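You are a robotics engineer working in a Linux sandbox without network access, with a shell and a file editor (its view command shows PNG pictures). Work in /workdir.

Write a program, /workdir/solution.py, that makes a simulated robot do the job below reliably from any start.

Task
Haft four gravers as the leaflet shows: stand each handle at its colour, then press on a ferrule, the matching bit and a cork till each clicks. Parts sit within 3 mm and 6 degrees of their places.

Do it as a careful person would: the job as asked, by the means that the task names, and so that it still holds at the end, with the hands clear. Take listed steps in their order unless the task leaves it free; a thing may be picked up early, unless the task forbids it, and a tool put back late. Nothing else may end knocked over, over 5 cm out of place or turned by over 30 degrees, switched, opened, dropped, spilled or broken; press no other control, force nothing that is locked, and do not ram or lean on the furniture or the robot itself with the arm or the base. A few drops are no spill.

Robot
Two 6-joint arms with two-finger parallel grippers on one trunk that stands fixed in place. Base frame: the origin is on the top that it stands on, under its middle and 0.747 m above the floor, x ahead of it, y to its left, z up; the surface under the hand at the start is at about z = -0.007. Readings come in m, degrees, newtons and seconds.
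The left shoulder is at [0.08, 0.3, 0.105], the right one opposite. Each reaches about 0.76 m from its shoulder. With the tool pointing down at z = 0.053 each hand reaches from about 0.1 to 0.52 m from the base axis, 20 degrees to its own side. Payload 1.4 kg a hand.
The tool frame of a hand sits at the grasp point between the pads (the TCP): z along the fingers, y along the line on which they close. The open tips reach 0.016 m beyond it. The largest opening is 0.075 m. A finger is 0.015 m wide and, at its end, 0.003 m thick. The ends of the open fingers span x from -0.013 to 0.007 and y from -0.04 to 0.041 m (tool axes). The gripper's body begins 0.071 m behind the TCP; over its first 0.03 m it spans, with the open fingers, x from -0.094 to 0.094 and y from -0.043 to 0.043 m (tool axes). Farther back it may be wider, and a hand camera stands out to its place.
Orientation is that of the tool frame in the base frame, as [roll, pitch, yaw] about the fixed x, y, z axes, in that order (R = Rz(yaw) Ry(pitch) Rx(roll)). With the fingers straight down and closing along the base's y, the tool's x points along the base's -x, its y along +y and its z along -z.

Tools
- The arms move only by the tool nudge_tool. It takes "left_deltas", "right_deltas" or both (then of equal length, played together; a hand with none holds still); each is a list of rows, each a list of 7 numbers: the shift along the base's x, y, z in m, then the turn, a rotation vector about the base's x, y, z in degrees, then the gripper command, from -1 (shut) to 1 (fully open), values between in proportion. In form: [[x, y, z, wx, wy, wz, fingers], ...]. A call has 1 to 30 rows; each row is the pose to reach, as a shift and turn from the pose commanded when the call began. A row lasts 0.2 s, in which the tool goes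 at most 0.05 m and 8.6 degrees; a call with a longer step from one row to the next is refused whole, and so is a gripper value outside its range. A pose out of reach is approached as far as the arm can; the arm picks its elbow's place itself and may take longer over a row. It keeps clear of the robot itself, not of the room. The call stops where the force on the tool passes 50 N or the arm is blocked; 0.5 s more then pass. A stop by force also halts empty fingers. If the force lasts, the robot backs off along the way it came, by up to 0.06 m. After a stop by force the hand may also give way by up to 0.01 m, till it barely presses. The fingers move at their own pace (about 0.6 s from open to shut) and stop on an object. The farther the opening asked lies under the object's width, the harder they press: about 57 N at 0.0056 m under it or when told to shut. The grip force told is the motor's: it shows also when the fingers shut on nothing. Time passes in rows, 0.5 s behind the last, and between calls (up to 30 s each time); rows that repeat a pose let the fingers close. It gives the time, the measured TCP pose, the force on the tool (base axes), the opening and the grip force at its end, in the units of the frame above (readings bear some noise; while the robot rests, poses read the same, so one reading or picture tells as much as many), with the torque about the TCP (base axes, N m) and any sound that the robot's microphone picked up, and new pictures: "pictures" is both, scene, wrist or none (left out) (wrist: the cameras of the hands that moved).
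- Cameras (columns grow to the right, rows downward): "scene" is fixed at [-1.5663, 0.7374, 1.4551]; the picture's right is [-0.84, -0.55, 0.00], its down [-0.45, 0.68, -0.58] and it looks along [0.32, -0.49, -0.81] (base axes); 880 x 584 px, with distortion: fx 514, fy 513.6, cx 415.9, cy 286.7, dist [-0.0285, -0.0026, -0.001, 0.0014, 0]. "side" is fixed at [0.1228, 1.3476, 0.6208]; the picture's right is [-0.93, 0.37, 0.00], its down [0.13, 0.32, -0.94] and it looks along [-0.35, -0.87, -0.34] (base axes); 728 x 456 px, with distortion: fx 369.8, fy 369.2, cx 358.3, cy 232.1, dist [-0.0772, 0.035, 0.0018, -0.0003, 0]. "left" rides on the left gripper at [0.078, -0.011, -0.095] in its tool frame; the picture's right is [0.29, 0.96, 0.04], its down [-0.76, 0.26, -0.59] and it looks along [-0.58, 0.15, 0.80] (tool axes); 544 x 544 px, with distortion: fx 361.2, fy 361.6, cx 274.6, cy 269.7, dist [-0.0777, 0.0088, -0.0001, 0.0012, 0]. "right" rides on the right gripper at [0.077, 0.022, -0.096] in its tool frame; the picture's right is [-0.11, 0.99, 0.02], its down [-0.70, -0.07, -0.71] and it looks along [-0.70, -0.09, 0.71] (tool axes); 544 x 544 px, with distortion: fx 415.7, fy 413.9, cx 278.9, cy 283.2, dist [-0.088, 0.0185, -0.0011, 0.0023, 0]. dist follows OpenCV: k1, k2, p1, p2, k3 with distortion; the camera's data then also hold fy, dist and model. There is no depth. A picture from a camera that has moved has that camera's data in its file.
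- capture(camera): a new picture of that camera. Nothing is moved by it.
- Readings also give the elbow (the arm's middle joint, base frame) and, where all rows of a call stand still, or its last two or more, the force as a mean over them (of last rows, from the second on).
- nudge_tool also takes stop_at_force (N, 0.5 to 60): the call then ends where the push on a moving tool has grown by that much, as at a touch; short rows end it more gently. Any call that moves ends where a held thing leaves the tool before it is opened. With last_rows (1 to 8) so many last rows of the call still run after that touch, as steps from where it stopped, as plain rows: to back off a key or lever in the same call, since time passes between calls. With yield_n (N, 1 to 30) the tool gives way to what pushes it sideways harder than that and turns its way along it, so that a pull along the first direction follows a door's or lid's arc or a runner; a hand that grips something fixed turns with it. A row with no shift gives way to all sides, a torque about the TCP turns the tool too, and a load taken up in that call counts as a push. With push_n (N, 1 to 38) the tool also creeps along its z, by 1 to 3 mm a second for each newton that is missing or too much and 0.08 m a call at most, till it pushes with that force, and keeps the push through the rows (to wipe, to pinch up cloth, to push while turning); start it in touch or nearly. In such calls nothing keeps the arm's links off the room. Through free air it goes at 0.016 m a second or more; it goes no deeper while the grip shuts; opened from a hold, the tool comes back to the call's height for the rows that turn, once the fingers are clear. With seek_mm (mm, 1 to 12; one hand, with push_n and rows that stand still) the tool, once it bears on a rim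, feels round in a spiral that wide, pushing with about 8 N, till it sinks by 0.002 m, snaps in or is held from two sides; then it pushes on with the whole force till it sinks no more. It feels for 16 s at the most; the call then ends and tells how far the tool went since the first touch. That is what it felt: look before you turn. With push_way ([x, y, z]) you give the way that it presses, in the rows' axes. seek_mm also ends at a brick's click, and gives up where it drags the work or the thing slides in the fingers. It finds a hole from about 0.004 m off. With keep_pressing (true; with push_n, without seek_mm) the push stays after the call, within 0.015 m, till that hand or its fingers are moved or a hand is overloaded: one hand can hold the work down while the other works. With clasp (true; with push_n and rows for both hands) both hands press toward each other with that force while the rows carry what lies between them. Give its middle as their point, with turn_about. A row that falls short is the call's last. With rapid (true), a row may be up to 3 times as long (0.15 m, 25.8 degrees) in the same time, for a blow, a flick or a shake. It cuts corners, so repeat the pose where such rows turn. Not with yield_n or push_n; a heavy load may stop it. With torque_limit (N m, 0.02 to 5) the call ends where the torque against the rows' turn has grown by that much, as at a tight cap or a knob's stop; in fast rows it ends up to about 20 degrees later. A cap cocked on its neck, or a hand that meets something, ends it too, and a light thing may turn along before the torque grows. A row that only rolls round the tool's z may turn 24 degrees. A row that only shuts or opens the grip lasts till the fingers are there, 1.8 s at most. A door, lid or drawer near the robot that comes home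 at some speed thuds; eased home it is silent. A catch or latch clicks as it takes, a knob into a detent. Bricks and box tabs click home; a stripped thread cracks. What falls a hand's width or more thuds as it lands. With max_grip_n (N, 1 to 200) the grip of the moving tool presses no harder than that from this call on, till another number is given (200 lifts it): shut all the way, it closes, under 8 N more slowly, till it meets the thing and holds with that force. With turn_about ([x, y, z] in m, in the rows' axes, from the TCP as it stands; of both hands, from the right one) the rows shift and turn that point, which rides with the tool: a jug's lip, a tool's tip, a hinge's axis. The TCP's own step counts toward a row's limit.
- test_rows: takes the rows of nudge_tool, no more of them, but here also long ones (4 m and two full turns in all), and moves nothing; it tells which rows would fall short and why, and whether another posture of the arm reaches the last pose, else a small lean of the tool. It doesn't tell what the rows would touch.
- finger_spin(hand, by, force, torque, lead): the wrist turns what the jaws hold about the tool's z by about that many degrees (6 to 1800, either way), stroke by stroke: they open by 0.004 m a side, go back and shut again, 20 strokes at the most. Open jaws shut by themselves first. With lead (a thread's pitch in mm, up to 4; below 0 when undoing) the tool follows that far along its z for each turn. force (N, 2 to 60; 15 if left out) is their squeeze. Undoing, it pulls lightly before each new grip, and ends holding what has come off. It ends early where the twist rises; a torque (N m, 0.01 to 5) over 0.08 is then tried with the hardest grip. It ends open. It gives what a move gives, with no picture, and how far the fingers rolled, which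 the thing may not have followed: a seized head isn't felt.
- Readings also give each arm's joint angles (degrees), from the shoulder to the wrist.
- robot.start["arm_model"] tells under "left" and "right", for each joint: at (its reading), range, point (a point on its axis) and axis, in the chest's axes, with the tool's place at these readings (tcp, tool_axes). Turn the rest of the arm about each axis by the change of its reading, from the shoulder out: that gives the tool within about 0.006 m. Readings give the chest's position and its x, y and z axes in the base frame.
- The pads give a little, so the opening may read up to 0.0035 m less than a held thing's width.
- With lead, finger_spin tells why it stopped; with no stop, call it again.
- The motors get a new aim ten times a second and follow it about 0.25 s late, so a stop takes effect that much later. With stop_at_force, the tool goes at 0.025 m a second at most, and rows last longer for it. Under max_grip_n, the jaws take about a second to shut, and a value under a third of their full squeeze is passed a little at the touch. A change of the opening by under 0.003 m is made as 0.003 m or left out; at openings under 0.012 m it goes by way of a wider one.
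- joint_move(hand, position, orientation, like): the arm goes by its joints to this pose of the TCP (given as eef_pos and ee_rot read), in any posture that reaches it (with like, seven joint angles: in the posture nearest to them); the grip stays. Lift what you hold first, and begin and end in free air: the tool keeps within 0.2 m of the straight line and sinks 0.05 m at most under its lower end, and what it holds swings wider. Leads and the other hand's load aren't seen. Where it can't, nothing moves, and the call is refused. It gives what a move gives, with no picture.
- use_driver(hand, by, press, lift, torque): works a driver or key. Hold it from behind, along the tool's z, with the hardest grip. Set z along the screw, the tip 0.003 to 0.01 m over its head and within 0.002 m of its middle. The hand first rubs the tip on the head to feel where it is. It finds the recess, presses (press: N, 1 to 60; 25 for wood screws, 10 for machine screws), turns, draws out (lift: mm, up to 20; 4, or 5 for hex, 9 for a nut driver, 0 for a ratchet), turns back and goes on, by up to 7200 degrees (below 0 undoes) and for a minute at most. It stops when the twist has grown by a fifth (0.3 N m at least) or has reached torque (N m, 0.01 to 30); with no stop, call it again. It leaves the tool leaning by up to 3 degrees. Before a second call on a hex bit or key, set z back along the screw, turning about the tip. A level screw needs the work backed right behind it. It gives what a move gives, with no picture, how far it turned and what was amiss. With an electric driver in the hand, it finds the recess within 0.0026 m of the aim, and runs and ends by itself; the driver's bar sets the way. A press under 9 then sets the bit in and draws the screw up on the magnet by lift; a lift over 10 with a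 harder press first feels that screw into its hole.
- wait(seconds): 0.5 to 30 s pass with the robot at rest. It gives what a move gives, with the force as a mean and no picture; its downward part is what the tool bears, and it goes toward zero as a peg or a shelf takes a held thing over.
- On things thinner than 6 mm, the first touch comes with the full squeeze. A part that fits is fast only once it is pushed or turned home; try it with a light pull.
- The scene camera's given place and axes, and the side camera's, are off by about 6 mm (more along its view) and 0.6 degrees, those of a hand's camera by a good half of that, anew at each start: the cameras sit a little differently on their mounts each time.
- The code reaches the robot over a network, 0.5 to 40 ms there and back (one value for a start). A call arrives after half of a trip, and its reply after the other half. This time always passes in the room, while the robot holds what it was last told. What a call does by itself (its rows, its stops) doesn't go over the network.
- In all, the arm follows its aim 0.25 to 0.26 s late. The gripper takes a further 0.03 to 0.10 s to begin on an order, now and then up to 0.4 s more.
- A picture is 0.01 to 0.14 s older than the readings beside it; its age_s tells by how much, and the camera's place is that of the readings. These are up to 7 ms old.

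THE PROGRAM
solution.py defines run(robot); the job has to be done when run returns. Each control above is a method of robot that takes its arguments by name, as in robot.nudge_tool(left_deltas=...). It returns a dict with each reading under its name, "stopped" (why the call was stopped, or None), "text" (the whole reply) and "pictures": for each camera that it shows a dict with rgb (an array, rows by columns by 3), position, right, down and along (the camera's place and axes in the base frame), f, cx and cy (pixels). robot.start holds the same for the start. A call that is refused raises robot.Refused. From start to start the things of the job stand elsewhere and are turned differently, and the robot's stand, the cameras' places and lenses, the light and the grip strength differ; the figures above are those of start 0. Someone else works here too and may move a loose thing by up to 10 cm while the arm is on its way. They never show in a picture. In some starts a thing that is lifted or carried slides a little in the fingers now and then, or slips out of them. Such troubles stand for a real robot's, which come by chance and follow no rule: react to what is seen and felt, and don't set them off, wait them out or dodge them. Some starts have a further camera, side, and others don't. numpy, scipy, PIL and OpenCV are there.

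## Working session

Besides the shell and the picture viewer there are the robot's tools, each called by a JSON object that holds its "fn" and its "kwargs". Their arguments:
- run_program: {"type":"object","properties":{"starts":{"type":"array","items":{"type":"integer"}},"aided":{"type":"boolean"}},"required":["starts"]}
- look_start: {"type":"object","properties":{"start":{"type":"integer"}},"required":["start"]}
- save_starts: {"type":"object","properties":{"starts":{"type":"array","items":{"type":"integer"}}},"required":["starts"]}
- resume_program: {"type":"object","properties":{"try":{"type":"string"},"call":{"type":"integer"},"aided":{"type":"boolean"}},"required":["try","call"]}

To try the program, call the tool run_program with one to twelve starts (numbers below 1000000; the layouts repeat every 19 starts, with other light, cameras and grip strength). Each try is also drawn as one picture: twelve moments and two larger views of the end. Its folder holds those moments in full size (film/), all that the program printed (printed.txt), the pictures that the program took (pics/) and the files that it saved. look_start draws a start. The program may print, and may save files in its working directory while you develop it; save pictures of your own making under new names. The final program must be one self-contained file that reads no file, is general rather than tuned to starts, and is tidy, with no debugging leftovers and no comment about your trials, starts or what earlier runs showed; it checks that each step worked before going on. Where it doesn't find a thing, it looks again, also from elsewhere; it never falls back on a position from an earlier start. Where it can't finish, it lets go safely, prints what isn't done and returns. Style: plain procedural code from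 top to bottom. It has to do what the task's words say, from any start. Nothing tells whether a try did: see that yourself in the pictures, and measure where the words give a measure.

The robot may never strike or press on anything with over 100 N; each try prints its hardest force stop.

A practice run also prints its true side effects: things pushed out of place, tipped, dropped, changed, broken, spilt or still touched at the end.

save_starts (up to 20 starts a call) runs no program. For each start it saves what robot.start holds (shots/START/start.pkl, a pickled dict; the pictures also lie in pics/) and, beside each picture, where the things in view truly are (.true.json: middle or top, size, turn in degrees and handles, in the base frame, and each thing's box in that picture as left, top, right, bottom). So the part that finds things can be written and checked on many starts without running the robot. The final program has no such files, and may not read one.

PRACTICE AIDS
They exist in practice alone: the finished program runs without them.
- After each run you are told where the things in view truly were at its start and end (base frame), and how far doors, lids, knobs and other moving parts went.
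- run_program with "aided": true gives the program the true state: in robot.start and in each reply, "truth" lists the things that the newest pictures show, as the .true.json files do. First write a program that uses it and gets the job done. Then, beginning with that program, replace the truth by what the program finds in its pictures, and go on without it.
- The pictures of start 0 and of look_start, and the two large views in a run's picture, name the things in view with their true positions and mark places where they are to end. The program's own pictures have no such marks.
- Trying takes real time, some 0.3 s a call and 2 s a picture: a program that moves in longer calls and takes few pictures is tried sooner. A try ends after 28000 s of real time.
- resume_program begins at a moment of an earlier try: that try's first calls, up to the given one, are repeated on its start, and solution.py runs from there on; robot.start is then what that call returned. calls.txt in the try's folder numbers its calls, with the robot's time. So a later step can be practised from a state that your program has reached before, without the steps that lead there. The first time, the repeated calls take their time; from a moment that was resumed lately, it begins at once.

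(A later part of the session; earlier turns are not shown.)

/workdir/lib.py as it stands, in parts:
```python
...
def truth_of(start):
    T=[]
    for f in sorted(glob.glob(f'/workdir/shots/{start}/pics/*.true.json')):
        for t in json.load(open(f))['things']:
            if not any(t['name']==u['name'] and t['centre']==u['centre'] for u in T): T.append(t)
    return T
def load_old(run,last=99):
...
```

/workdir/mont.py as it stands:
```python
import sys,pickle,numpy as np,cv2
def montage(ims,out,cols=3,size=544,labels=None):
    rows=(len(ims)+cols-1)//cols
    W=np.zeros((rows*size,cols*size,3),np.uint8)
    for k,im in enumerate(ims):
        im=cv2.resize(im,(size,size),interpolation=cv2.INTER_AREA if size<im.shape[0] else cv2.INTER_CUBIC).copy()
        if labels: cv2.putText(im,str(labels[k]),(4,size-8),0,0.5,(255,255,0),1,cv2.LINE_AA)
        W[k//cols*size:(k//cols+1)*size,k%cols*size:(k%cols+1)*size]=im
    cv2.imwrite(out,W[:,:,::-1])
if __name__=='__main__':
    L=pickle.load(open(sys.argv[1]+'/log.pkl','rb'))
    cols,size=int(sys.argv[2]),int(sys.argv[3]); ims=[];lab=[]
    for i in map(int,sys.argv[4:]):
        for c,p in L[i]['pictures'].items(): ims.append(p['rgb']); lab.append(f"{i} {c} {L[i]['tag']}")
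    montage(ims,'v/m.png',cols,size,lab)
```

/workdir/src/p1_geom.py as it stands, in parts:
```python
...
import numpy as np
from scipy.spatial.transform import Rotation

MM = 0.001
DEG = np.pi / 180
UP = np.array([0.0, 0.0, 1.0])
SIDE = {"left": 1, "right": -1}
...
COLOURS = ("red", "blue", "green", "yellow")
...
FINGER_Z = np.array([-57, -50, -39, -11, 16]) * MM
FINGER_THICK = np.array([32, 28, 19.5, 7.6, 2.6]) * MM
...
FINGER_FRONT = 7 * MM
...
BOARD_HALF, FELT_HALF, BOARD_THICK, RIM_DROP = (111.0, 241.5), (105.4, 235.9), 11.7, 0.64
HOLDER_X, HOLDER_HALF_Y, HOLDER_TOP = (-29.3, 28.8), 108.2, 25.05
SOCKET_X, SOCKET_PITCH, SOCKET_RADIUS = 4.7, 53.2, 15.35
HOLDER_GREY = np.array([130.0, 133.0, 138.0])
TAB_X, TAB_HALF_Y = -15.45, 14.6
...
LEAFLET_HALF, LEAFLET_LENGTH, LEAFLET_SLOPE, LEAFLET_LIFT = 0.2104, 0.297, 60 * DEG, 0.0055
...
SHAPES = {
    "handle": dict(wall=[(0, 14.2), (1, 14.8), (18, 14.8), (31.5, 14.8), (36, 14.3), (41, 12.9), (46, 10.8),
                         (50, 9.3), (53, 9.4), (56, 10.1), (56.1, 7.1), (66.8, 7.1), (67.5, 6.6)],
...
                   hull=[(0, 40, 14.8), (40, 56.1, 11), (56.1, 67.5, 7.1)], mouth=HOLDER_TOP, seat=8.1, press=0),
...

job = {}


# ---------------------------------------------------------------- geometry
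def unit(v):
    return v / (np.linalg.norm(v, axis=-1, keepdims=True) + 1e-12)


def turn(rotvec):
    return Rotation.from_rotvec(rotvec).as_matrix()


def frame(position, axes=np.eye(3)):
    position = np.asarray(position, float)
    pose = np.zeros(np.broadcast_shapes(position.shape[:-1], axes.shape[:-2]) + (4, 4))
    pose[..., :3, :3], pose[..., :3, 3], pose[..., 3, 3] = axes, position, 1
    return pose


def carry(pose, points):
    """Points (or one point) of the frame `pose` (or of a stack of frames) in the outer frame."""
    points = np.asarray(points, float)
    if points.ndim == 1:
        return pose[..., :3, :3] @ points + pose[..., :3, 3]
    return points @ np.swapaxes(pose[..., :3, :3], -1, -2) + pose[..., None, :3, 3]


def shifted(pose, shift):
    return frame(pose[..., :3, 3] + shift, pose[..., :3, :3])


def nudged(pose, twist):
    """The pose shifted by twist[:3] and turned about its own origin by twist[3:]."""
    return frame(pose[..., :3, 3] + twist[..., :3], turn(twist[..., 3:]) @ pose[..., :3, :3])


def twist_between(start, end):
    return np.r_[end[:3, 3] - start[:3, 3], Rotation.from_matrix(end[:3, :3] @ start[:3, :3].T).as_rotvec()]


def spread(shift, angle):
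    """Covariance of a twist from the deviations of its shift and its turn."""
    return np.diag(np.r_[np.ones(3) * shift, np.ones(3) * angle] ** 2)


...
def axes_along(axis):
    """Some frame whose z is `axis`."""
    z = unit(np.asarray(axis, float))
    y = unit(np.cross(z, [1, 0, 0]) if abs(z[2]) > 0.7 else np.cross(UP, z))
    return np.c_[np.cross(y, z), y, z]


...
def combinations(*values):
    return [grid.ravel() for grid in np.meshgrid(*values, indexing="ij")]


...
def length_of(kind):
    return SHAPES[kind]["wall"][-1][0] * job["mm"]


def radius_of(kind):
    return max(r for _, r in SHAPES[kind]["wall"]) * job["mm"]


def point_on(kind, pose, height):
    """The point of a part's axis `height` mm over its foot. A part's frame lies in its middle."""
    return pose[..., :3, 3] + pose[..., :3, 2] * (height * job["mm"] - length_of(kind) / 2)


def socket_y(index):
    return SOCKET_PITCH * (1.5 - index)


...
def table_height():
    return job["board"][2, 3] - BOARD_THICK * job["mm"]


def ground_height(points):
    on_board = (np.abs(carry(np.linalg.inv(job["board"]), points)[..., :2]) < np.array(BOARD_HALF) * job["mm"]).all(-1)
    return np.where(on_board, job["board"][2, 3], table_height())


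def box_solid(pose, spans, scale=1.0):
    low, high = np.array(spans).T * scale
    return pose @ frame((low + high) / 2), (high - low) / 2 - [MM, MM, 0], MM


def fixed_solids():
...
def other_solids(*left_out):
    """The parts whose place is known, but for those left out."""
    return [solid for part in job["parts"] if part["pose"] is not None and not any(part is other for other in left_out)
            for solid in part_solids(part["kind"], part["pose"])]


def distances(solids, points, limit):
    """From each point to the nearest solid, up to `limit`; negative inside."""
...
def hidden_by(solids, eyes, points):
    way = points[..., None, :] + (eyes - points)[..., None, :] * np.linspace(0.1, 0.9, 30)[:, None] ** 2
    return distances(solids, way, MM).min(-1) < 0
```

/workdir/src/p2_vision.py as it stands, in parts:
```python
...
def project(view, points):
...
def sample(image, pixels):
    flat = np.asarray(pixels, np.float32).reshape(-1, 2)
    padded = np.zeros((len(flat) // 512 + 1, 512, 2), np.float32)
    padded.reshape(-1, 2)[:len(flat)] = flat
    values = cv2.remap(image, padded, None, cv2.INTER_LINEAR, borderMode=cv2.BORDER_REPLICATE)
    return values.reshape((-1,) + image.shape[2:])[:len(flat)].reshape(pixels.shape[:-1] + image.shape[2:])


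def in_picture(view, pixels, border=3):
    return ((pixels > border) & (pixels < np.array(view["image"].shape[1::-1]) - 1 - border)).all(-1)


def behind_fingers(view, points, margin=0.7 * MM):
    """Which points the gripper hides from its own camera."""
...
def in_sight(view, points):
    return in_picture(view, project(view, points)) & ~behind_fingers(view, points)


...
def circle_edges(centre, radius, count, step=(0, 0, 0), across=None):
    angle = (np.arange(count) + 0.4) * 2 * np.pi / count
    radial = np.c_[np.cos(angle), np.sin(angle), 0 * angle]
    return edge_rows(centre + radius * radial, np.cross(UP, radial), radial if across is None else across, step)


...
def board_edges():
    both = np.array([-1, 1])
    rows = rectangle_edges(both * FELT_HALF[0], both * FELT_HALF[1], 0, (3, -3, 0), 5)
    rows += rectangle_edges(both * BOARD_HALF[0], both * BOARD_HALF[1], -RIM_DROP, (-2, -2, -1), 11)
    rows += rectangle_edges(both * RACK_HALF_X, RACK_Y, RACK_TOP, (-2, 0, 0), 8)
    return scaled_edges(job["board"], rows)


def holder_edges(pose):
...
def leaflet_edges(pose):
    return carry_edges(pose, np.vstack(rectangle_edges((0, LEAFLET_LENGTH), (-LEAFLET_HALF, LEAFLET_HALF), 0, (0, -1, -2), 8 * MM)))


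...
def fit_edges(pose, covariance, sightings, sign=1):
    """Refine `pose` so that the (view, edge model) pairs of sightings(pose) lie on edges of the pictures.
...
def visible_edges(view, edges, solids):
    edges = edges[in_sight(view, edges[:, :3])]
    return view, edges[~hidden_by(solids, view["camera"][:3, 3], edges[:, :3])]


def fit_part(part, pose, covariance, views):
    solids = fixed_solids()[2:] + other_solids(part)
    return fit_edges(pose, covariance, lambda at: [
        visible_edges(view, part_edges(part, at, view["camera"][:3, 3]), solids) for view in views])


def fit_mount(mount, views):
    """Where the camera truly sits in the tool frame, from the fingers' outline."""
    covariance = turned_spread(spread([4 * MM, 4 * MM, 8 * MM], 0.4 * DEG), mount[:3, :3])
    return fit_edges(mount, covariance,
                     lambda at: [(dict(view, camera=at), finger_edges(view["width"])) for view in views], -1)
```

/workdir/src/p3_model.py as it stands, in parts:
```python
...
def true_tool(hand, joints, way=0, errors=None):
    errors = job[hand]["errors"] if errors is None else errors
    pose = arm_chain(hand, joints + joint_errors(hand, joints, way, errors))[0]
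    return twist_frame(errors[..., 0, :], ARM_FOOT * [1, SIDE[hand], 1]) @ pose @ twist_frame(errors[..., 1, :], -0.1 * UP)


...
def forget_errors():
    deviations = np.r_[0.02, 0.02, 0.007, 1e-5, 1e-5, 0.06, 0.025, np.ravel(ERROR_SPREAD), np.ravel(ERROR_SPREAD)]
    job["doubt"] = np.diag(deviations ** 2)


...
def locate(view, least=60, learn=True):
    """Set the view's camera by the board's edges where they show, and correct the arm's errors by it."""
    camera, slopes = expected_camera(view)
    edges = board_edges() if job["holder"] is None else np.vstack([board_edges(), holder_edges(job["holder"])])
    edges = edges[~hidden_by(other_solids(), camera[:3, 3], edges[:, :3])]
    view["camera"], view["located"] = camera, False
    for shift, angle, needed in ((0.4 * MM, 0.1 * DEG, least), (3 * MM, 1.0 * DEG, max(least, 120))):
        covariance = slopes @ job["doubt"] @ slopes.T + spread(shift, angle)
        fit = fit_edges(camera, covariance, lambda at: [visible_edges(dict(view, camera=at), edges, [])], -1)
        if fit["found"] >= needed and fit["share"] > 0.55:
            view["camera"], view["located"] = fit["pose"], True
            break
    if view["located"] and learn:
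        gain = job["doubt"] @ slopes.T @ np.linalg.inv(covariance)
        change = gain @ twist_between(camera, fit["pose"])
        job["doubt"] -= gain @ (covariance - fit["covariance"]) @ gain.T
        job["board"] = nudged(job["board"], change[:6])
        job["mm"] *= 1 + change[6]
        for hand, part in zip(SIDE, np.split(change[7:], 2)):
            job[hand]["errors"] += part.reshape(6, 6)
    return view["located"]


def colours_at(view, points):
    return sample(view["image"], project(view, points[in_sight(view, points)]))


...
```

```bash
cd /workdir && python - <<'E'
s=open('src/p3_model.py').read()
a=s.index('def colours_at'); 
open('src/p3_model.py','w').write(s[:a].rstrip()+'\n')
s=open('src/p1_geom.py').read()
s=s.replace('''
job = {}
''','''# Hues as log(red / green) and log(blue / green), and how far each may stray.
HUES = {"red": (1.0, -0.05, 0.25, 0.25), "blue": (-0.4, 0.57, 0.25, 0.25), "green": (-0.72, -0.82, 0.2, 0.25),
        "yellow": (0.2, -1.4, 0.18, 0.42), "ferrule": (-0.05, -0.8, 0.2, 0.24), "cork": (0.2, -0.3, 0.12, 0.15),
        "felt": (-0.45, -0.18, 0.22, 0.25), "grey": (0, 0.03, 0.09, 0.11)}
CELL = 2.5 * MM
TABLE = np.stack(np.meshgrid(np.arange(0.02, 0.64, CELL), np.arange(-0.52, 0.52, CELL), [0.0], indexing="ij"), -1)[:, :, 0]

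job = {}
''')
a=s.index('def ground_height'); b=s.index('def box_solid'); s=s[:a]+s[b:]
s+='''

def ground_height(points, solids):
    """The top of the highest of these level boxes at each point."""
    return np.max([np.where((np.abs((points - pose[:3, 3]) @ pose[:3, :2]) < half[:2] + radius).all(-1), pose[2, 3] + half[2], -1)
                   for pose, half, radius in solids], 0)


def resting(kind, pose):
    """The pose raised or lowered till the part touches what is under it."""
    if kind == "bit" and pose[2, 2] > 0.9:
        solids = fixed_solids()[:2]
    else:
        solids = fixed_solids()[:4]
    rims = np.vstack([circle_edges(z * UP, r, 24)[:, :3] for z, r in SHAPES[kind]["wall"]])
    rims = carry(pose, rims * job["mm"] - length_of(kind) / 2 * UP)
    return shifted(pose, (ground_height(rims, solids) - rims[:, 2]).max() * UP)
'''
open('src/p1_geom.py','w').write(s)
E
git init -q . 2>/dev/null; mv src/p4_motion.py src/p5_motion.py
cat > src/p4_find.py <<'E'


# ---------------------------------------------------------------- finding things

def likeness(colours, name):
    logs = np.log(colours + 8)
    hue = np.array(HUES[name], np.float32)
    return np.exp(-0.5 * (((logs[..., ::2] - logs[..., 1:2] - hue[:2]) / hue[2:]) ** 2).sum(-1))


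def colours_at(views, points):
    """The colour of each point in each view, and how much that view counts for it."""
    colours = np.zeros((len(views),) + points.shape, np.float32)
    weights = np.zeros(colours.shape[:-1], np.float32)
    for view, colour, weight in zip(views, colours, weights):
        pixels = project(view, points)
        seen = in_picture(view, pixels)
        seen[seen] = ~behind_fingers(view, points[seen], 2 * MM)
        colour[seen] = sample(cv2.blur(view["image"], (3, 3)), pixels[seen])
        weight[seen] = np.minimum(1, 0.28 / np.linalg.norm(points[seen] - view["camera"][:3, 3], axis=1)) ** 4
    return colours, weights / (weights.sum(0) + 0.2)


def rebalance(hand, views, gain):
    job[hand]["gain"] *= gain
    for view in views:
        view["image"] *= gain


def balance_on_fingers(hand, views):
    """Take the camera's colour cast out: the fingers are grey."""
    z, side = combinations(np.linspace(-35, -5, 40) * MM, [1, -1])
    colours = []
    for view in views:
        y = side * (view["width"] + np.interp(z, FINGER_Z, FINGER_THICK)) / 2
        colours.append(sample(view["image"], project(dict(view, camera=job[hand]["mount"]), np.c_[0 * z + FINGER_FRONT, y, z])))
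    grey = np.vstack(colours).mean(0)
    rebalance(hand, views, grey.mean() / grey)


def balance_on_holder(hand, views):
    """Bring both cameras to the same colours and brightness: the holder's top is grey."""
    x, y = combinations(np.linspace(-25, 25, 20), SOCKET_PITCH * np.arange(-1, 2))
    colours, weights = colours_at(views, carry(job["holder"], np.c_[x, y, 0 * x + HOLDER_TOP] * job["mm"]))
    if weights.any():
        rebalance(hand, views, HOLDER_GREY / np.median(colours[weights > 0], 0))


def match_rectangle(views, hue, height, xs, half_y):
    """The level pose at which a rectangle best covers a patch of this hue."""
    colours, weights = colours_at(views, TABLE + height * UP)
    votes = (weights * (np.minimum(likeness(colours, hue), 0.6) - 0.25)).sum(0)
    patch = np.stack(np.mgrid[-115:116, -115:116, :1], -1)[:, :, 0] * CELL
    best = (-np.inf, None)
    for yaw in np.arange(-60, 61, 2) * DEG:
        x, y, _ = np.moveaxis(patch @ turn(yaw * UP), -1, 0)
        beyond = np.maximum(np.maximum(xs[0] - x, x - xs[1]), np.abs(y) - half_y)
        score = cv2.filter2D(votes, -1, 2.0 * (beyond < 0) - (beyond < 0.025), borderType=cv2.BORDER_CONSTANT)
        if score.max() > best[0]:
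            best = (score.max(), frame(TABLE.reshape(-1, 3)[score.argmax()] + height * UP, turn(yaw * UP)))
    return best[1]


def fit_holder(pose, shift, angle, views):
    solids = other_solids()
    fit = fit_edges(pose, spread([shift, shift, 1e-5], [1e-4, 1e-4, angle]),
                    lambda at: [visible_edges(view, holder_edges(at), solids) for view in views])
    if fit["found"] > 50 and fit["share"] > 0.55:
        job["holder"] = fit["pose"]
        return True
    return False


def find_holder(views):
    mm = job["mm"]
    guess = match_rectangle(views, "grey", job["board"][2, 3] + HOLDER_TOP * mm, np.array(HOLDER_X) * mm, HOLDER_HALF_Y * mm)
    return any(fit_holder(pose, 5 * MM, 3 * DEG, views) for pose in (shifted(guess, -HOLDER_TOP * mm * UP), job["board"]))


def read_tabs(views):
    tabs = np.c_[np.full(4, (HOLDER_X[0] + TAB_X) / 2), socket_y(np.arange(4)), np.full(4, HOLDER_TOP)]
    colours, weights = colours_at(views, carry(job["holder"], tabs * job["mm"]))
    votes = np.stack([(weights * likeness(colours, colour)).sum(0) for colour in COLOURS], 1)
    job["sockets"] = [COLOURS[index] for index in linear_sum_assignment(-np.sqrt(votes))[1]]


def find_leaflet(views):
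    guess = match_rectangle(views, "grey", table_height() + LEAFLET_LIFT, (0, 1), LEAFLET_HALF)
    guess = guess @ frame([0, 0, 0], turn([0, -LEAFLET_SLOPE, 0]))
    fits = [fit_edges(guess @ frame([0, aside, 0]), spread([5 * MM, 15 * MM, 1e-5], [1e-4, 1e-4, 2 * DEG]),
                      lambda at: [visible_edges(view, leaflet_edges(at), []) for view in views]) for aside in (0, -0.04, 0.04)]
    job["leaflet"] = max(fits, key=lambda fit: fit["found"])["pose"]


def calibrate(views):
    """Find the board, the parts' size, both arms' errors, the holder and the leaflet from the first views."""
    own = {hand: [view for view in views if view["hand"] == hand] for hand in SIDE}
    for hand in SIDE:
        job[hand]["mount"] = fit_mount(job[hand]["mount"], own[hand])["pose"]
        balance_on_fingers(hand, own[hand])
    for view in views:
        view["camera"] = true_tool(view["hand"], view["joints"]) @ job[view["hand"]]["mount"]
    job["board"] = match_rectangle(views, "felt", 5 * MM, np.array([-1, 1]) * FELT_HALF[0] * MM, FELT_HALF[1] * MM)
    for _ in range(2):
        forget_errors()
        waiting = sorted(views, key=lambda view: -in_sight(view, board_edges()[:, :3]).sum())
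        for least in (160, 110, 60):
            waiting = [view for view in waiting if not locate(view, least)]
        located = [view for view in views if view["located"]]
        if any(sum(view["hand"] == hand for view in located) < 2 for hand in SIDE) or not find_holder(located):
            return False
    job["doubt"] -= job["doubt"][:, :7] @ np.linalg.solve(job["doubt"][:7, :7], job["doubt"][:7])
    for view in views:
        locate(view, learn=False)
    located = [view for view in views if view["located"]]
    for hand in SIDE:
        balance_on_holder(hand, own[hand])
    read_tabs(located)
    find_leaflet(located)
    return True


def nearest_views(views, point, count):
    seeing = [view for view in views if in_sight(view, point[None])[0]]
    return sorted(seeing, key=lambda view: np.linalg.norm(view["camera"][:3, 3] - point) - 0.06 * view["located"])[:count]


def likely_spots(part, colours, weights, points):
    """Where several views agree on a patch of the part's hue, best first."""
    cue = likeness(colours, part["colour"] or part["kind"])
    if part["kind"] == "cork":
        cue = np.minimum(cue, 0.5) * colours[..., 0] / 100
    size = 0.7 * radius_of(part["kind"]) / CELL
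    score = np.zeros(points.shape[:-1], np.float32)
    for level, (votes, looks) in enumerate(zip((weights * cue).sum(0), weights.sum(0))):
        narrow, wide = (cv2.GaussianBlur(np.dstack([votes, looks]), (0, 0), blur) for blur in (size, 2 * size))
        score[level] = narrow[..., 0] - wide[..., 0] * narrow[..., 1] / (wide[..., 1] + 0.01)
    score[distances(fixed_solids() + other_solids(), points, 4 * MM) < 3 * MM] = 0
    spots = []
    while len(spots) < (12 if part["kind"] == "cork" else 3) and score.max() > 0.015:
        spots.append(points.reshape(-1, 3)[score.argmax()])
        score[np.linalg.norm((points - spots[-1])[..., :2], axis=-1) < 14 * MM] = 0
    return spots


def ways_to_lie(kind):
    """Directions of a part's axis, in groups from the most to the least usual."""
    level = np.arange(0, 360 if SHAPES[kind]["band"] else 180, 18 if SHAPES[kind]["band"] else 30) * DEG
    level = np.c_[np.cos(level), np.sin(level), 0 * level]
    return [[UP], level, np.vstack([level + 0.35 * UP, level - 0.35 * UP])]


def examine(part, spot, views):
    """The best fit of the part with its colour at this spot."""
    kind, band = part["kind"], SHAPES[part["kind"]]["band"]
    views = nearest_views(views, spot, 4)
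    best = dict(share=0)
    for axes in ways_to_lie(kind) if len(views) > 1 else []:
        for axis in axes:
            pose = frame(spot, axes_along(axis))
            if band:
                pose = shifted(pose, spot - point_on(kind, pose, np.mean(band)))
            upright = axis[2] > 0.9
            covariance = spread([3 * MM, 3 * MM, 1.2 * MM], 1.5 * DEG if upright else np.array([4, 4, 8]) * DEG)
            fit = fit_part(part, resting(kind, pose), covariance, views)
            if fit["share"] > 0.8 * best["share"]:
                fit = fit_part(part, fit["pose"], covariance / 4, views)
            if fit["found"] > 50 and fit["share"] > best["share"]:
                best = fit
        if best["share"] > SURE_SHARE:
            break
    return best


def hole_evidence(part, views):
    """Above zero if the views put the cork's hole in its foot, below zero if in its top."""
    pose, evidence = part["pose"], 0.0
    solids = fixed_solids() + other_solids(part)
    for end in (-1, 1):
        rings = np.stack([circle_edges(end * length_of("cork") / 2 * UP, radius * MM, 12)[:, :3] for radius in (1.2, 5.6)])
        rings = carry(pose, rings)
        for view in views:
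            ray = view["camera"][:3, 3] - rings[0, 0]
            facing = end * unit(ray) @ pose[:3, 2]
            open_to_view = in_sight(view, rings) & ~hidden_by(solids, view["camera"][:3, 3], rings)
            if facing > 0.3 and open_to_view[0].all() and open_to_view[1].mean() > 0.6:
                middle, ring = sample(view["image"], project(view, rings)).sum(-1)
                darkness = np.log(np.median(ring[open_to_view[1]]) / np.median(middle))
                evidence -= end * np.clip(darkness / 0.2 - 1, -1, 2) * min(1, facing * 0.3 / np.linalg.norm(ray)) ** 2
    return evidence


def orient_cork(part, views):
    part["hole"] += hole_evidence(part, views)
    if part["hole"] < 0:
        part.update(pose=frame(part["pose"][:3, 3], axes_along(-part["pose"][:3, 2])), hole=-part["hole"])


def find_parts(views):
    """Look in the views for the parts whose place is not known."""
    points = TABLE + (ground_height(TABLE, fixed_solids()[:2]) + np.array([6, 14, 23, 32])[:, None, None] * MM)[..., None] * UP
    colours, weights = colours_at(views, points)
    tried = []
    for part in [part for part in job["parts"] if part["pose"] is None]:
        for spot in likely_spots(part, colours, weights, points):
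            if any(name == name_of(part) and np.linalg.norm(spot - other) < 5 * MM for name, other in tried):
                continue
            tried.append((name_of(part), spot))
            fit = examine(part, spot, views)
            if fit["share"] > LEAST_SHARE:
                part.update(pose=frame(fit["pose"][:3, 3], axes_along(fit["pose"][:3, 2])), hole=0.0)
                if part["kind"] == "cork":
                    orient_cork(part, views)
                break


def name_of(part):
    return f"{part['colour']} {part['kind']}" if part["colour"] else part["kind"]
SURE_SHARE, LEAST_SHARE = 0.7, 0.6
E
python - <<'E'
s=open('/workdir/src/p1_geom.py').read()
s=s.replace('from scipy.spatial','from scipy.optimize import linear_sum_assignment\nfrom scipy.spatial')
open('/workdir/src/p1_geom.py','w').write(s)
s=open('/workdir/src/p3_model.py').read()
s=s.replace('''        job["board"] = nudged(job["board"], change[:6])
''','''        board = nudged(job["board"], change[:6])
        if job["holder"] is not None:
            job["holder"] = board @ np.linalg.inv(job["board"]) @ job["holder"]
        job["board"] = board
''')
open('/workdir/src/p3_model.py','w').write(s)
E
cat > t8.py <<'E'
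import lib
from lib import *
_ex=lib.examine
def ex(part,spot,views):
    t=time.process_time(); f=_ex(part,spot,views)
    print('  ',name_of(part),(spot*1000).round(),'%.2f'%f['share'],f.get('found'),f['pose'][:3,2].round(2) if 'pose' in f else '','%.1fs'%(time.process_time()-t)) if f['share']<.75 or part['kind']=='cork' else 0
    return f
lib.examine=ex
for st in map(int,sys.argv[1:]):
    L,V=load_old(f'004_start{st}')
    t=time.process_time(); ok=calibrate(V); print(st,ok,'%.1fs'%(time.process_time()-t),job['leaflet'][:3,3]*1000,twist_between(job['board'],job['holder'])*1000,job['sockets'])
    job['parts']=[dict(kind=k,colour=c if SHAPES[k]['band'] else None,pose=None) for k in SHAPES for c in COLOURS]
    t=time.process_time(); find_parts(V); print('%.1fs'%(time.process_time()-t),'missing',[name_of(p) for p in job['parts'] if p['pose'] is None])
    print([(p['pose'][:3,3].round(3).tolist(),p['pose'][:3,2].round(1).tolist(),round(float(p['hole']),1)) for p in job['parts'] if p['kind']=='cork' and p['pose'] is not None])
    print([(t['centre'],t['tilt'],t['yaw']) for t in truth_of(st) if 'cork' in t['name']])
E
python t8.py 0 1 4 10 13
```

```text
Traceback (most recent call last):
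  File "/workdir/t8.py", line 11, in <module>
    t=time.process_time(); ok=calibrate(V); print(st,ok,'%.1fs'%(time.process_time()-t),job['leaflet'][:3,3]*1000,twist_between(job['board'],job['holder'])*1000,job['sockets'])
                                                                                        ~~~^^^^^^^^^^^
KeyError: 'leaflet'
```

```bash
cd /workdir && ls && wc -l src/*.py *.py && cat src/p1_geom.py
```

```text
base.py
d0.pkl
dev.py
e1.py
e2.py
e3.py
e4.py
e5.py
g1.py
g2.py
g3.py
g4.py
g5.py
g6.py
g7.py
kin.py
lay.py
layouts.txt
lib.py
m2.py
mont.py
pics
runs
shots
solution.py
src
start0
t1.py
t2.py
t3.py
t4.py
t5.py
t6.py
t7.py
t8.py
tb.py
v
vis0.py
   301 src/p1_geom.py
   264 src/p2_vision.py
    79 src/p3_model.py
   219 src/p4_find.py
   148 src/p5_motion.py
    84 base.py
    21 dev.py
    16 e1.py
    10 e2.py
    14 e3.py
    22 e4.py
    75 e5.py
    18 g1.py
    25 g2.py
    14 g3.py
    31 g4.py
    12 g5.py
    16 g6.py
    12 g7.py
    25 kin.py
     7 lay.py
    41 lib.py
    13 m2.py
    15 mont.py
   858 solution.py
    39 t1.py
     8 t2.py
    16 t3.py
    15 t4.py
    10 t5.py
    23 t6.py
    21 t7.py
    15 t8.py
    34 tb.py
    92 vis0.py
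  2613 total
"""Haft four gravers: handles into the holder, then ferrules, bits and corks onto them.

Every picture of a hand camera is located against the edges of the parts board. These
fixes train a model of each arm's error, and the parts are measured by fitting their
turned profiles to the pictures. Lengths are in metres and angles in radians, but the
shape tables are in millimetres; the parts' common size factor is measured at the start.
"""
import cv2
import numpy as np
from scipy.optimize import linear_sum_assignment
from scipy.spatial.transform import Rotation

MM = 0.001
DEG = np.pi / 180
UP = np.array([0.0, 0.0, 1.0])
SIDE = {"left": 1, "right": -1}
OTHER = {"left": "right", "right": "left"}
COLOURS = ("red", "blue", "green", "yellow")

# The arm: joints are base, shoulder, elbow, wrist pitch, wrist yaw and roll.
ARM_FOOT = np.array([0.06, 0.3, 0.105])
SHOULDER_OUT, UPPER_ARM, FOREARM, FOREARM_RISE, WRIST_LINK = 0.02, 0.264, 0.245, 0.06, 0.074
WRIST_TO_TCP = np.array([0.044, 0.0, 0.1663])
JOINT_LOW = np.array([-100, -80, 4, -86, 4, -116]) * DEG
JOINT_HIGH = np.array([110, 110, 173, 87.5, 176, 116]) * DEG
JOINT_LAG = np.array([0.17, 0.68, 0.55, 0.62, 0.48, 0.3]) * DEG
JOINT_STEP = np.array([0.08, 0.12, 0.18, 0.06, 0.06, 0.2]) * DEG
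JOINT_STIFFNESS = np.array([80, 80, 80, 10, 10, 10])
ARM_MASSES = np.array([0.95, 0.45, 0.75, 0.6])
ERROR_SPREAD = np.array([[2, 2, 2, 7, 12, 4], [4, 4, 4, 20, 20, 20], [15, 15, 15, 35, 35, 35],
                         [4, 4, 4, 10, 10, 10], [0.1, 2, 2, 3, 3, 3], [3, 1, 1, 1, 2, 2]]) / 1000
FULL_OPENING = 0.075

# A finger, by tool z: its thickness and the x of its slanted edge. Its straight edge is at FINGER_FRONT.
FINGER_Z = np.array([-57, -50, -39, -11, 16]) * MM
FINGER_THICK = np.array([32, 28, 19.5, 7.6, 2.6]) * MM
FINGER_BACK = np.array([-98, -98, -57, -29.5, -5]) * MM
FINGER_FRONT = 7 * MM
# Its outline as the hand's camera sees it: x, distance outward from the pad, z.
FINGER_OUTLINE = np.array([[6.7, 19.7, -40], [6.8, 7.6, -11.2], [7, 2.6, 15.95], [6.05, 0.05, 16.15],
                           [-5.9, -0.3, 14.8], [-50, 2.15, -34.4]])

# The board's frame has its origin on the felt's middle, x away from the robot and y to its left.
BOARD_HALF, FELT_HALF, BOARD_THICK, RIM_DROP = (111.0, 241.5), (105.4, 235.9), 11.7, 0.64
HOLDER_X, HOLDER_HALF_Y, HOLDER_TOP = (-29.3, 28.8), 108.2, 25.05
SOCKET_X, SOCKET_PITCH, SOCKET_RADIUS = 4.7, 53.2, 15.35
HOLDER_GREY = np.array([130.0, 133.0, 138.0])
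TAB_X, TAB_HALF_Y = -15.45, 14.6
RACK_HALF_X, RACK_Y, RACK_TOP = 96.7, (-206.9, -179.85), 20.25
LEAFLET_HALF, LEAFLET_LENGTH, LEAFLET_SLOPE, LEAFLET_LIFT = 0.2104, 0.297, 60 * DEG, 0.0055

# Turned parts, foot at z = 0. "wall" is the outer profile (z, r), "rims" the circles that show as
# edges, "band" the coloured stretch, "bore" the hole's mouth (z, r) and "hull" the cylinders round
# the part (z, z, r). Its foot meets the graver at "mouth" over the felt and is home at "seat";
# "press" is the most force it gets.
SHAPES = {
    "handle": dict(wall=[(0, 14.2), (1, 14.8), (18, 14.8), (31.5, 14.8), (36, 14.3), (41, 12.9), (46, 10.8),
                         (50, 9.3), (53, 9.4), (56, 10.1), (56.1, 7.1), (66.8, 7.1), (67.5, 6.6)],
                   rims=[(0.7, 14.7), (56, 10.1), (56.1, 7.1), (67.1, 7.0)], band=(18, 31.5), bore=(66.5, 3.2),
                   hull=[(0, 40, 14.8), (40, 56.1, 11), (56.1, 67.5, 7.1)], mouth=HOLDER_TOP, seat=8.1, press=0),
    "ferrule": dict(wall=[(0, 9.3), (11, 9.3)], rims=[(0, 9.3), (11, 9.3), (11, 7.8)], band=None, bore=None,
                    hull=[(0, 11, 9.3)], mouth=75.6, seat=64.2, press=42),
    "bit": dict(wall=[(0, 2.7), (18, 2.7), (18.1, 5.7), (25.5, 5.7), (38.5, 5.7), (41, 5.7), (51, 4.4), (74.7, 4.2),
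                      (74.8, 2.5), (85, 2.5), (92.8, 0.4)],
                rims=[(0, 2.6), (18.1, 5.7), (74.7, 4.2), (92.8, 0.4)], band=(25.5, 38.5), bore=None,
                hull=[(0, 18, 2.7), (18, 47, 5.7), (47, 92.8, 4.3)], mouth=75.6, seat=57.6, press=36),
    "cork": dict(wall=[(0, 8.15), (23.2, 8.15)], rims=[(0, 8.1), (23.2, 8.1)], band=None, bore=(0, 3.0),
                 hull=[(0, 23.2, 8.15)], mouth=150.4, seat=132.3, press=28),
}
# How the logarithms of red, green and blue change on leaving each colour.
LEAVING = {"red": (-2, 1.5, 0.5), "blue": (2, 0, -2), "green": (1.5, -3, 1.5), "yellow": (-1, -1.5, 2.5),
           None: (0, 0, 0)}
# Hues as log(red / green) and log(blue / green), and how far each may stray.
HUES = {"red": (1.0, -0.05, 0.25, 0.25), "blue": (-0.4, 0.57, 0.25, 0.25), "green": (-0.72, -0.82, 0.2, 0.25),
        "yellow": (0.2, -1.4, 0.18, 0.42), "ferrule": (-0.05, -0.8, 0.2, 0.24), "cork": (0.2, -0.3, 0.12, 0.15),
        "felt": (-0.45, -0.18, 0.22, 0.25), "grey": (0, 0.03, 0.09, 0.11)}
CELL = 2.5 * MM
TABLE = np.stack(np.meshgrid(np.arange(0.02, 0.64, CELL), np.arange(-0.52, 0.52, CELL), [0.0], indexing="ij"), -1)[:, :, 0]

job = {}


# ---------------------------------------------------------------- geometry

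def unit(v):
    return v / (np.linalg.norm(v, axis=-1, keepdims=True) + 1e-12)


def turn(rotvec):
    return Rotation.from_rotvec(rotvec).as_matrix()


def frame(position, axes=np.eye(3)):
    position = np.asarray(position, float)
    pose = np.zeros(np.broadcast_shapes(position.shape[:-1], axes.shape[:-2]) + (4, 4))
    pose[..., :3, :3], pose[..., :3, 3], pose[..., 3, 3] = axes, position, 1
    return pose


def carry(pose, points):
    """Points (or one point) of the frame `pose` (or of a stack of frames) in the outer frame."""
    points = np.asarray(points, float)
    if points.ndim == 1:
        return pose[..., :3, :3] @ points + pose[..., :3, 3]
    return points @ np.swapaxes(pose[..., :3, :3], -1, -2) + pose[..., None, :3, 3]


def shifted(pose, shift):
    return frame(pose[..., :3, 3] + shift, pose[..., :3, :3])


def nudged(pose, twist):
    """The pose shifted by twist[:3] and turned about its own origin by twist[3:]."""
    return frame(pose[..., :3, 3] + twist[..., :3], turn(twist[..., 3:]) @ pose[..., :3, :3])


def twist_between(start, end):
    return np.r_[end[:3, 3] - start[:3, 3], Rotation.from_matrix(end[:3, :3] @ start[:3, :3].T).as_rotvec()]


def spread(shift, angle):
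    """Covariance of a twist from the deviations of its shift and its turn."""
    return np.diag(np.r_[np.ones(3) * shift, np.ones(3) * angle] ** 2)


def turned_spread(covariance, axes):
    both = np.kron(np.eye(2), axes)
    return both @ covariance @ both.T


def axes_along(axis):
    """Some frame whose z is `axis`."""
    z = unit(np.asarray(axis, float))
    y = unit(np.cross(z, [1, 0, 0]) if abs(z[2]) > 0.7 else np.cross(UP, z))
    return np.c_[np.cross(y, z), y, z]


def tool_axes(heading, tilt):
    """Fingers closing level and leaning by `tilt` from straight down toward `heading`; the camera trails."""
    heading, tilt = np.broadcast_arrays(heading, tilt)
    angles = np.stack([np.zeros(heading.shape), -tilt, heading], -1)
    return Rotation.from_euler("xyz", angles).as_matrix() * [-1, 1, -1]


def combinations(*values):
    return [grid.ravel() for grid in np.meshgrid(*values, indexing="ij")]


# ---------------------------------------------------------------- the arm's kinematics

def arm_chain(hand, joints):
    """The tool's pose, and a point and the direction of each joint's axis."""
    side = SIDE[hand]
    base, shoulder, elbow, pitch, yaw, roll = np.moveaxis(np.asarray(joints)[..., None], -2, 0)
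    out = np.cos(base) * [1, 0, 0] - np.sin(base) * [0, side, 0]
    across = np.cross(UP, out)
    fore = shoulder + elbow - np.pi / 2
    link = np.cos(fore + pitch) * out - np.sin(fore + pitch) * UP
    hinge = np.sin(fore + pitch) * out + np.cos(fore + pitch) * UP
    foot = ARM_FOOT * [1, side, 1] + 0 * out
    p1 = foot + SHOULDER_OUT * out
    p2 = p1 + UPPER_ARM * (np.sin(shoulder) * out + np.cos(shoulder) * UP)
    p3 = (p2 + FOREARM * (np.cos(fore) * out - np.sin(fore) * UP)
          + FOREARM_RISE * (np.sin(fore) * out + np.cos(fore) * UP))
    wrist = p3 + WRIST_LINK * link
    z = np.sin(yaw) * link - side * np.cos(yaw) * across
    x = -np.cos(roll) * hinge + side * np.sin(roll) * np.cross(z, hinge)
    axes = np.stack([x, np.cross(z, x), z], -1)
    points = np.stack([foot, p1, p2, p3, wrist, wrist], -2)
    directions = np.stack([-side * UP + 0 * out, across, across, across, side * hinge, -side * z], -2)
    return frame(wrist + axes @ WRIST_TO_TCP, axes), points, directions


def solve_joints(hand, pose):
    """Joint angles at which the arm reads `pose`; the elbow's is negative where it is too far."""
    side = SIDE[hand]
    x, z = pose[..., :3, 0], pose[..., :3, 2]
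    wrist = pose[..., :3, 3] - pose[..., :3, :3] @ WRIST_TO_TCP - ARM_FOOT * [1, side, 1]
    out = unit(wrist * [1, 1, 0])
    across = np.cross(UP, out)
    dip = np.arctan2(-z[..., 2], (z * out).sum(-1))
    yaw = np.arccos(np.clip(-side * (z * across).sum(-1), -1, 1))
    hinge = np.sin(dip)[..., None] * out + np.cos(dip)[..., None] * UP
    roll = np.arctan2(side * (x * np.cross(z, hinge)).sum(-1), -(x * hinge).sum(-1))
    reach = (wrist * out).sum(-1) - SHOULDER_OUT - WRIST_LINK * np.cos(dip)
    height = wrist[..., 2] + WRIST_LINK * np.sin(dip)
    fore = np.hypot(FOREARM, FOREARM_RISE)
    cosine = (reach ** 2 + height ** 2 - UPPER_ARM ** 2 - fore ** 2) / (2 * UPPER_ARM * fore)
    bend = np.arccos(np.clip(cosine, -1, 1))
    shoulder = np.arctan2(reach, height) - np.arctan2(fore * np.sin(bend), UPPER_ARM + fore * np.cos(bend))
    elbow = np.where(cosine < 0.93, bend + np.arctan2(FOREARM_RISE, FOREARM), -1.0)
    base = -side * np.arctan2(out[..., 1], out[..., 0])
    return np.stack([base, shoulder, elbow, dip - shoulder - elbow + np.pi / 2, yaw, roll], -1)


def joint_room(joints):
    return np.minimum(joints - JOINT_LOW, JOINT_HIGH - joints).min(-1)


def jacobian(hand, joints, point):
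    """How `point`, riding with the tool, shifts and turns with each joint."""
    _, points, directions = arm_chain(hand, joints)
    return np.swapaxes(np.concatenate([np.cross(directions, point[..., None, :] - points), directions], -1), -1, -2)


# ---------------------------------------------------------------- the things on the table
# A solid is a box (pose, half sizes) widened in its x and y by a radius, so a cylinder is one too.

def length_of(kind):
    return SHAPES[kind]["wall"][-1][0] * job["mm"]


def radius_of(kind):
    return max(r for _, r in SHAPES[kind]["wall"]) * job["mm"]


def point_on(kind, pose, height):
    """The point of a part's axis `height` mm over its foot. A part's frame lies in its middle."""
    return pose[..., :3, 3] + pose[..., :3, 2] * (height * job["mm"] - length_of(kind) / 2)


def socket_y(index):
    return SOCKET_PITCH * (1.5 - index)


def seat_pose(kind, index):
    foot = carry(job["holder"], np.array([SOCKET_X, socket_y(index), SHAPES[kind]["seat"]]) * job["mm"])
    return frame(foot + length_of(kind) / 2 * UP)


def table_height():
    return job["board"][2, 3] - BOARD_THICK * job["mm"]


def box_solid(pose, spans, scale=1.0):
    low, high = np.array(spans).T * scale
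    return pose @ frame((low + high) / 2), (high - low) / 2 - [MM, MM, 0], MM


def fixed_solids():
    both, mm = np.array([-1, 1]), job["mm"]
    solids = [box_solid(np.eye(4), [2 * both, 2 * both, (-1, table_height())]),
              box_solid(job["board"], [both * BOARD_HALF[0], both * BOARD_HALF[1], (-50, 0)], mm),
              box_solid(job["board"], [both * RACK_HALF_X, RACK_Y, (-50, RACK_TOP)], mm),
              box_solid(job["holder"], [HOLDER_X, both * HOLDER_HALF_Y, (-50, HOLDER_TOP)], mm),
              box_solid(job["leaflet"], [(-0.01, LEAFLET_LENGTH), both * LEAFLET_HALF, (-0.17, 0.002)]),
              (np.eye(4), 0.8 * UP, 0.05)]
    for side in both:
        foot = frame(ARM_FOOT * [1, side, 0])
        solids += [(foot, 0.14 * UP, 0.05), box_solid(foot, [0.04 * both, 0.1 * both, 0.012 * both])]
    return solids


def part_solids(kind, pose):
    return [(frame(point_on(kind, pose, (low + high) / 2), pose[:3, :3]), (high - low) / 2 * job["mm"] * UP, radius * job["mm"])
            for low, high, radius in SHAPES[kind]["hull"]]


def other_solids(*left_out):
    """The parts whose place is known, but for those left out."""
    return [solid for part in job["parts"] if part["pose"] is not None and not any(part is other for other in left_out)
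            for solid in part_solids(part["kind"], part["pose"])]


def distances(solids, points, limit):
    """From each point to the nearest solid, up to `limit`; negative inside."""
    flat = points.reshape(-1, 3)
    nearest = np.full(len(flat), float(limit))
    low, high = flat.min(0, initial=9) - limit, flat.max(0, initial=-9) + limit
    y, z = flat.T[1:].copy()
    for pose, half, radius in solids:
        middle, extent = pose[:3, 3], np.abs(pose[:3, :3]) @ (half + [radius, radius, 0])
        if (middle + extent > low).all() and (middle - extent < high).all():
            near = np.flatnonzero((z < middle[2] + extent[2] + limit) & (np.abs(y - middle[1]) < extent[1] + limit))
            beyond = np.abs((flat[near] - middle) @ pose[:3, :3]) - half
            side = np.hypot(*np.maximum(beyond[:, :2], 0).T) - radius
            away = np.hypot(np.maximum(side, 0), np.maximum(beyond[:, 2], 0)) + np.minimum(np.maximum(side, beyond[:, 2]), 0)
            nearest[near] = np.minimum(nearest[near], away)
    return nearest.reshape(points.shape[:-1])


def hidden_by(solids, eyes, points):
    way = points[..., None, :] + (eyes - points)[..., None, :] * np.linspace(0.1, 0.9, 30)[:, None] ** 2
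    return distances(solids, way, MM).min(-1) < 0


def ground_height(points, solids):
    """The top of the highest of these level boxes at each point."""
    return np.max([np.where((np.abs((points - pose[:3, 3]) @ pose[:3, :2]) < half[:2] + radius).all(-1), pose[2, 3] + half[2], -1)
                   for pose, half, radius in solids], 0)


def resting(kind, pose):
    """The pose raised or lowered till the part touches what is under it."""
    if kind == "bit" and pose[2, 2] > 0.9:
        solids = fixed_solids()[:2]
    else:
        solids = fixed_solids()[:4]
    rims = np.vstack([circle_edges(z * UP, r, 24)[:, :3] for z, r in SHAPES[kind]["wall"]])
    rims = carry(pose, rims * job["mm"] - length_of(kind) / 2 * UP)
    return shifted(pose, (ground_height(rims, solids) - rims[:, 2]).max() * UP)
```

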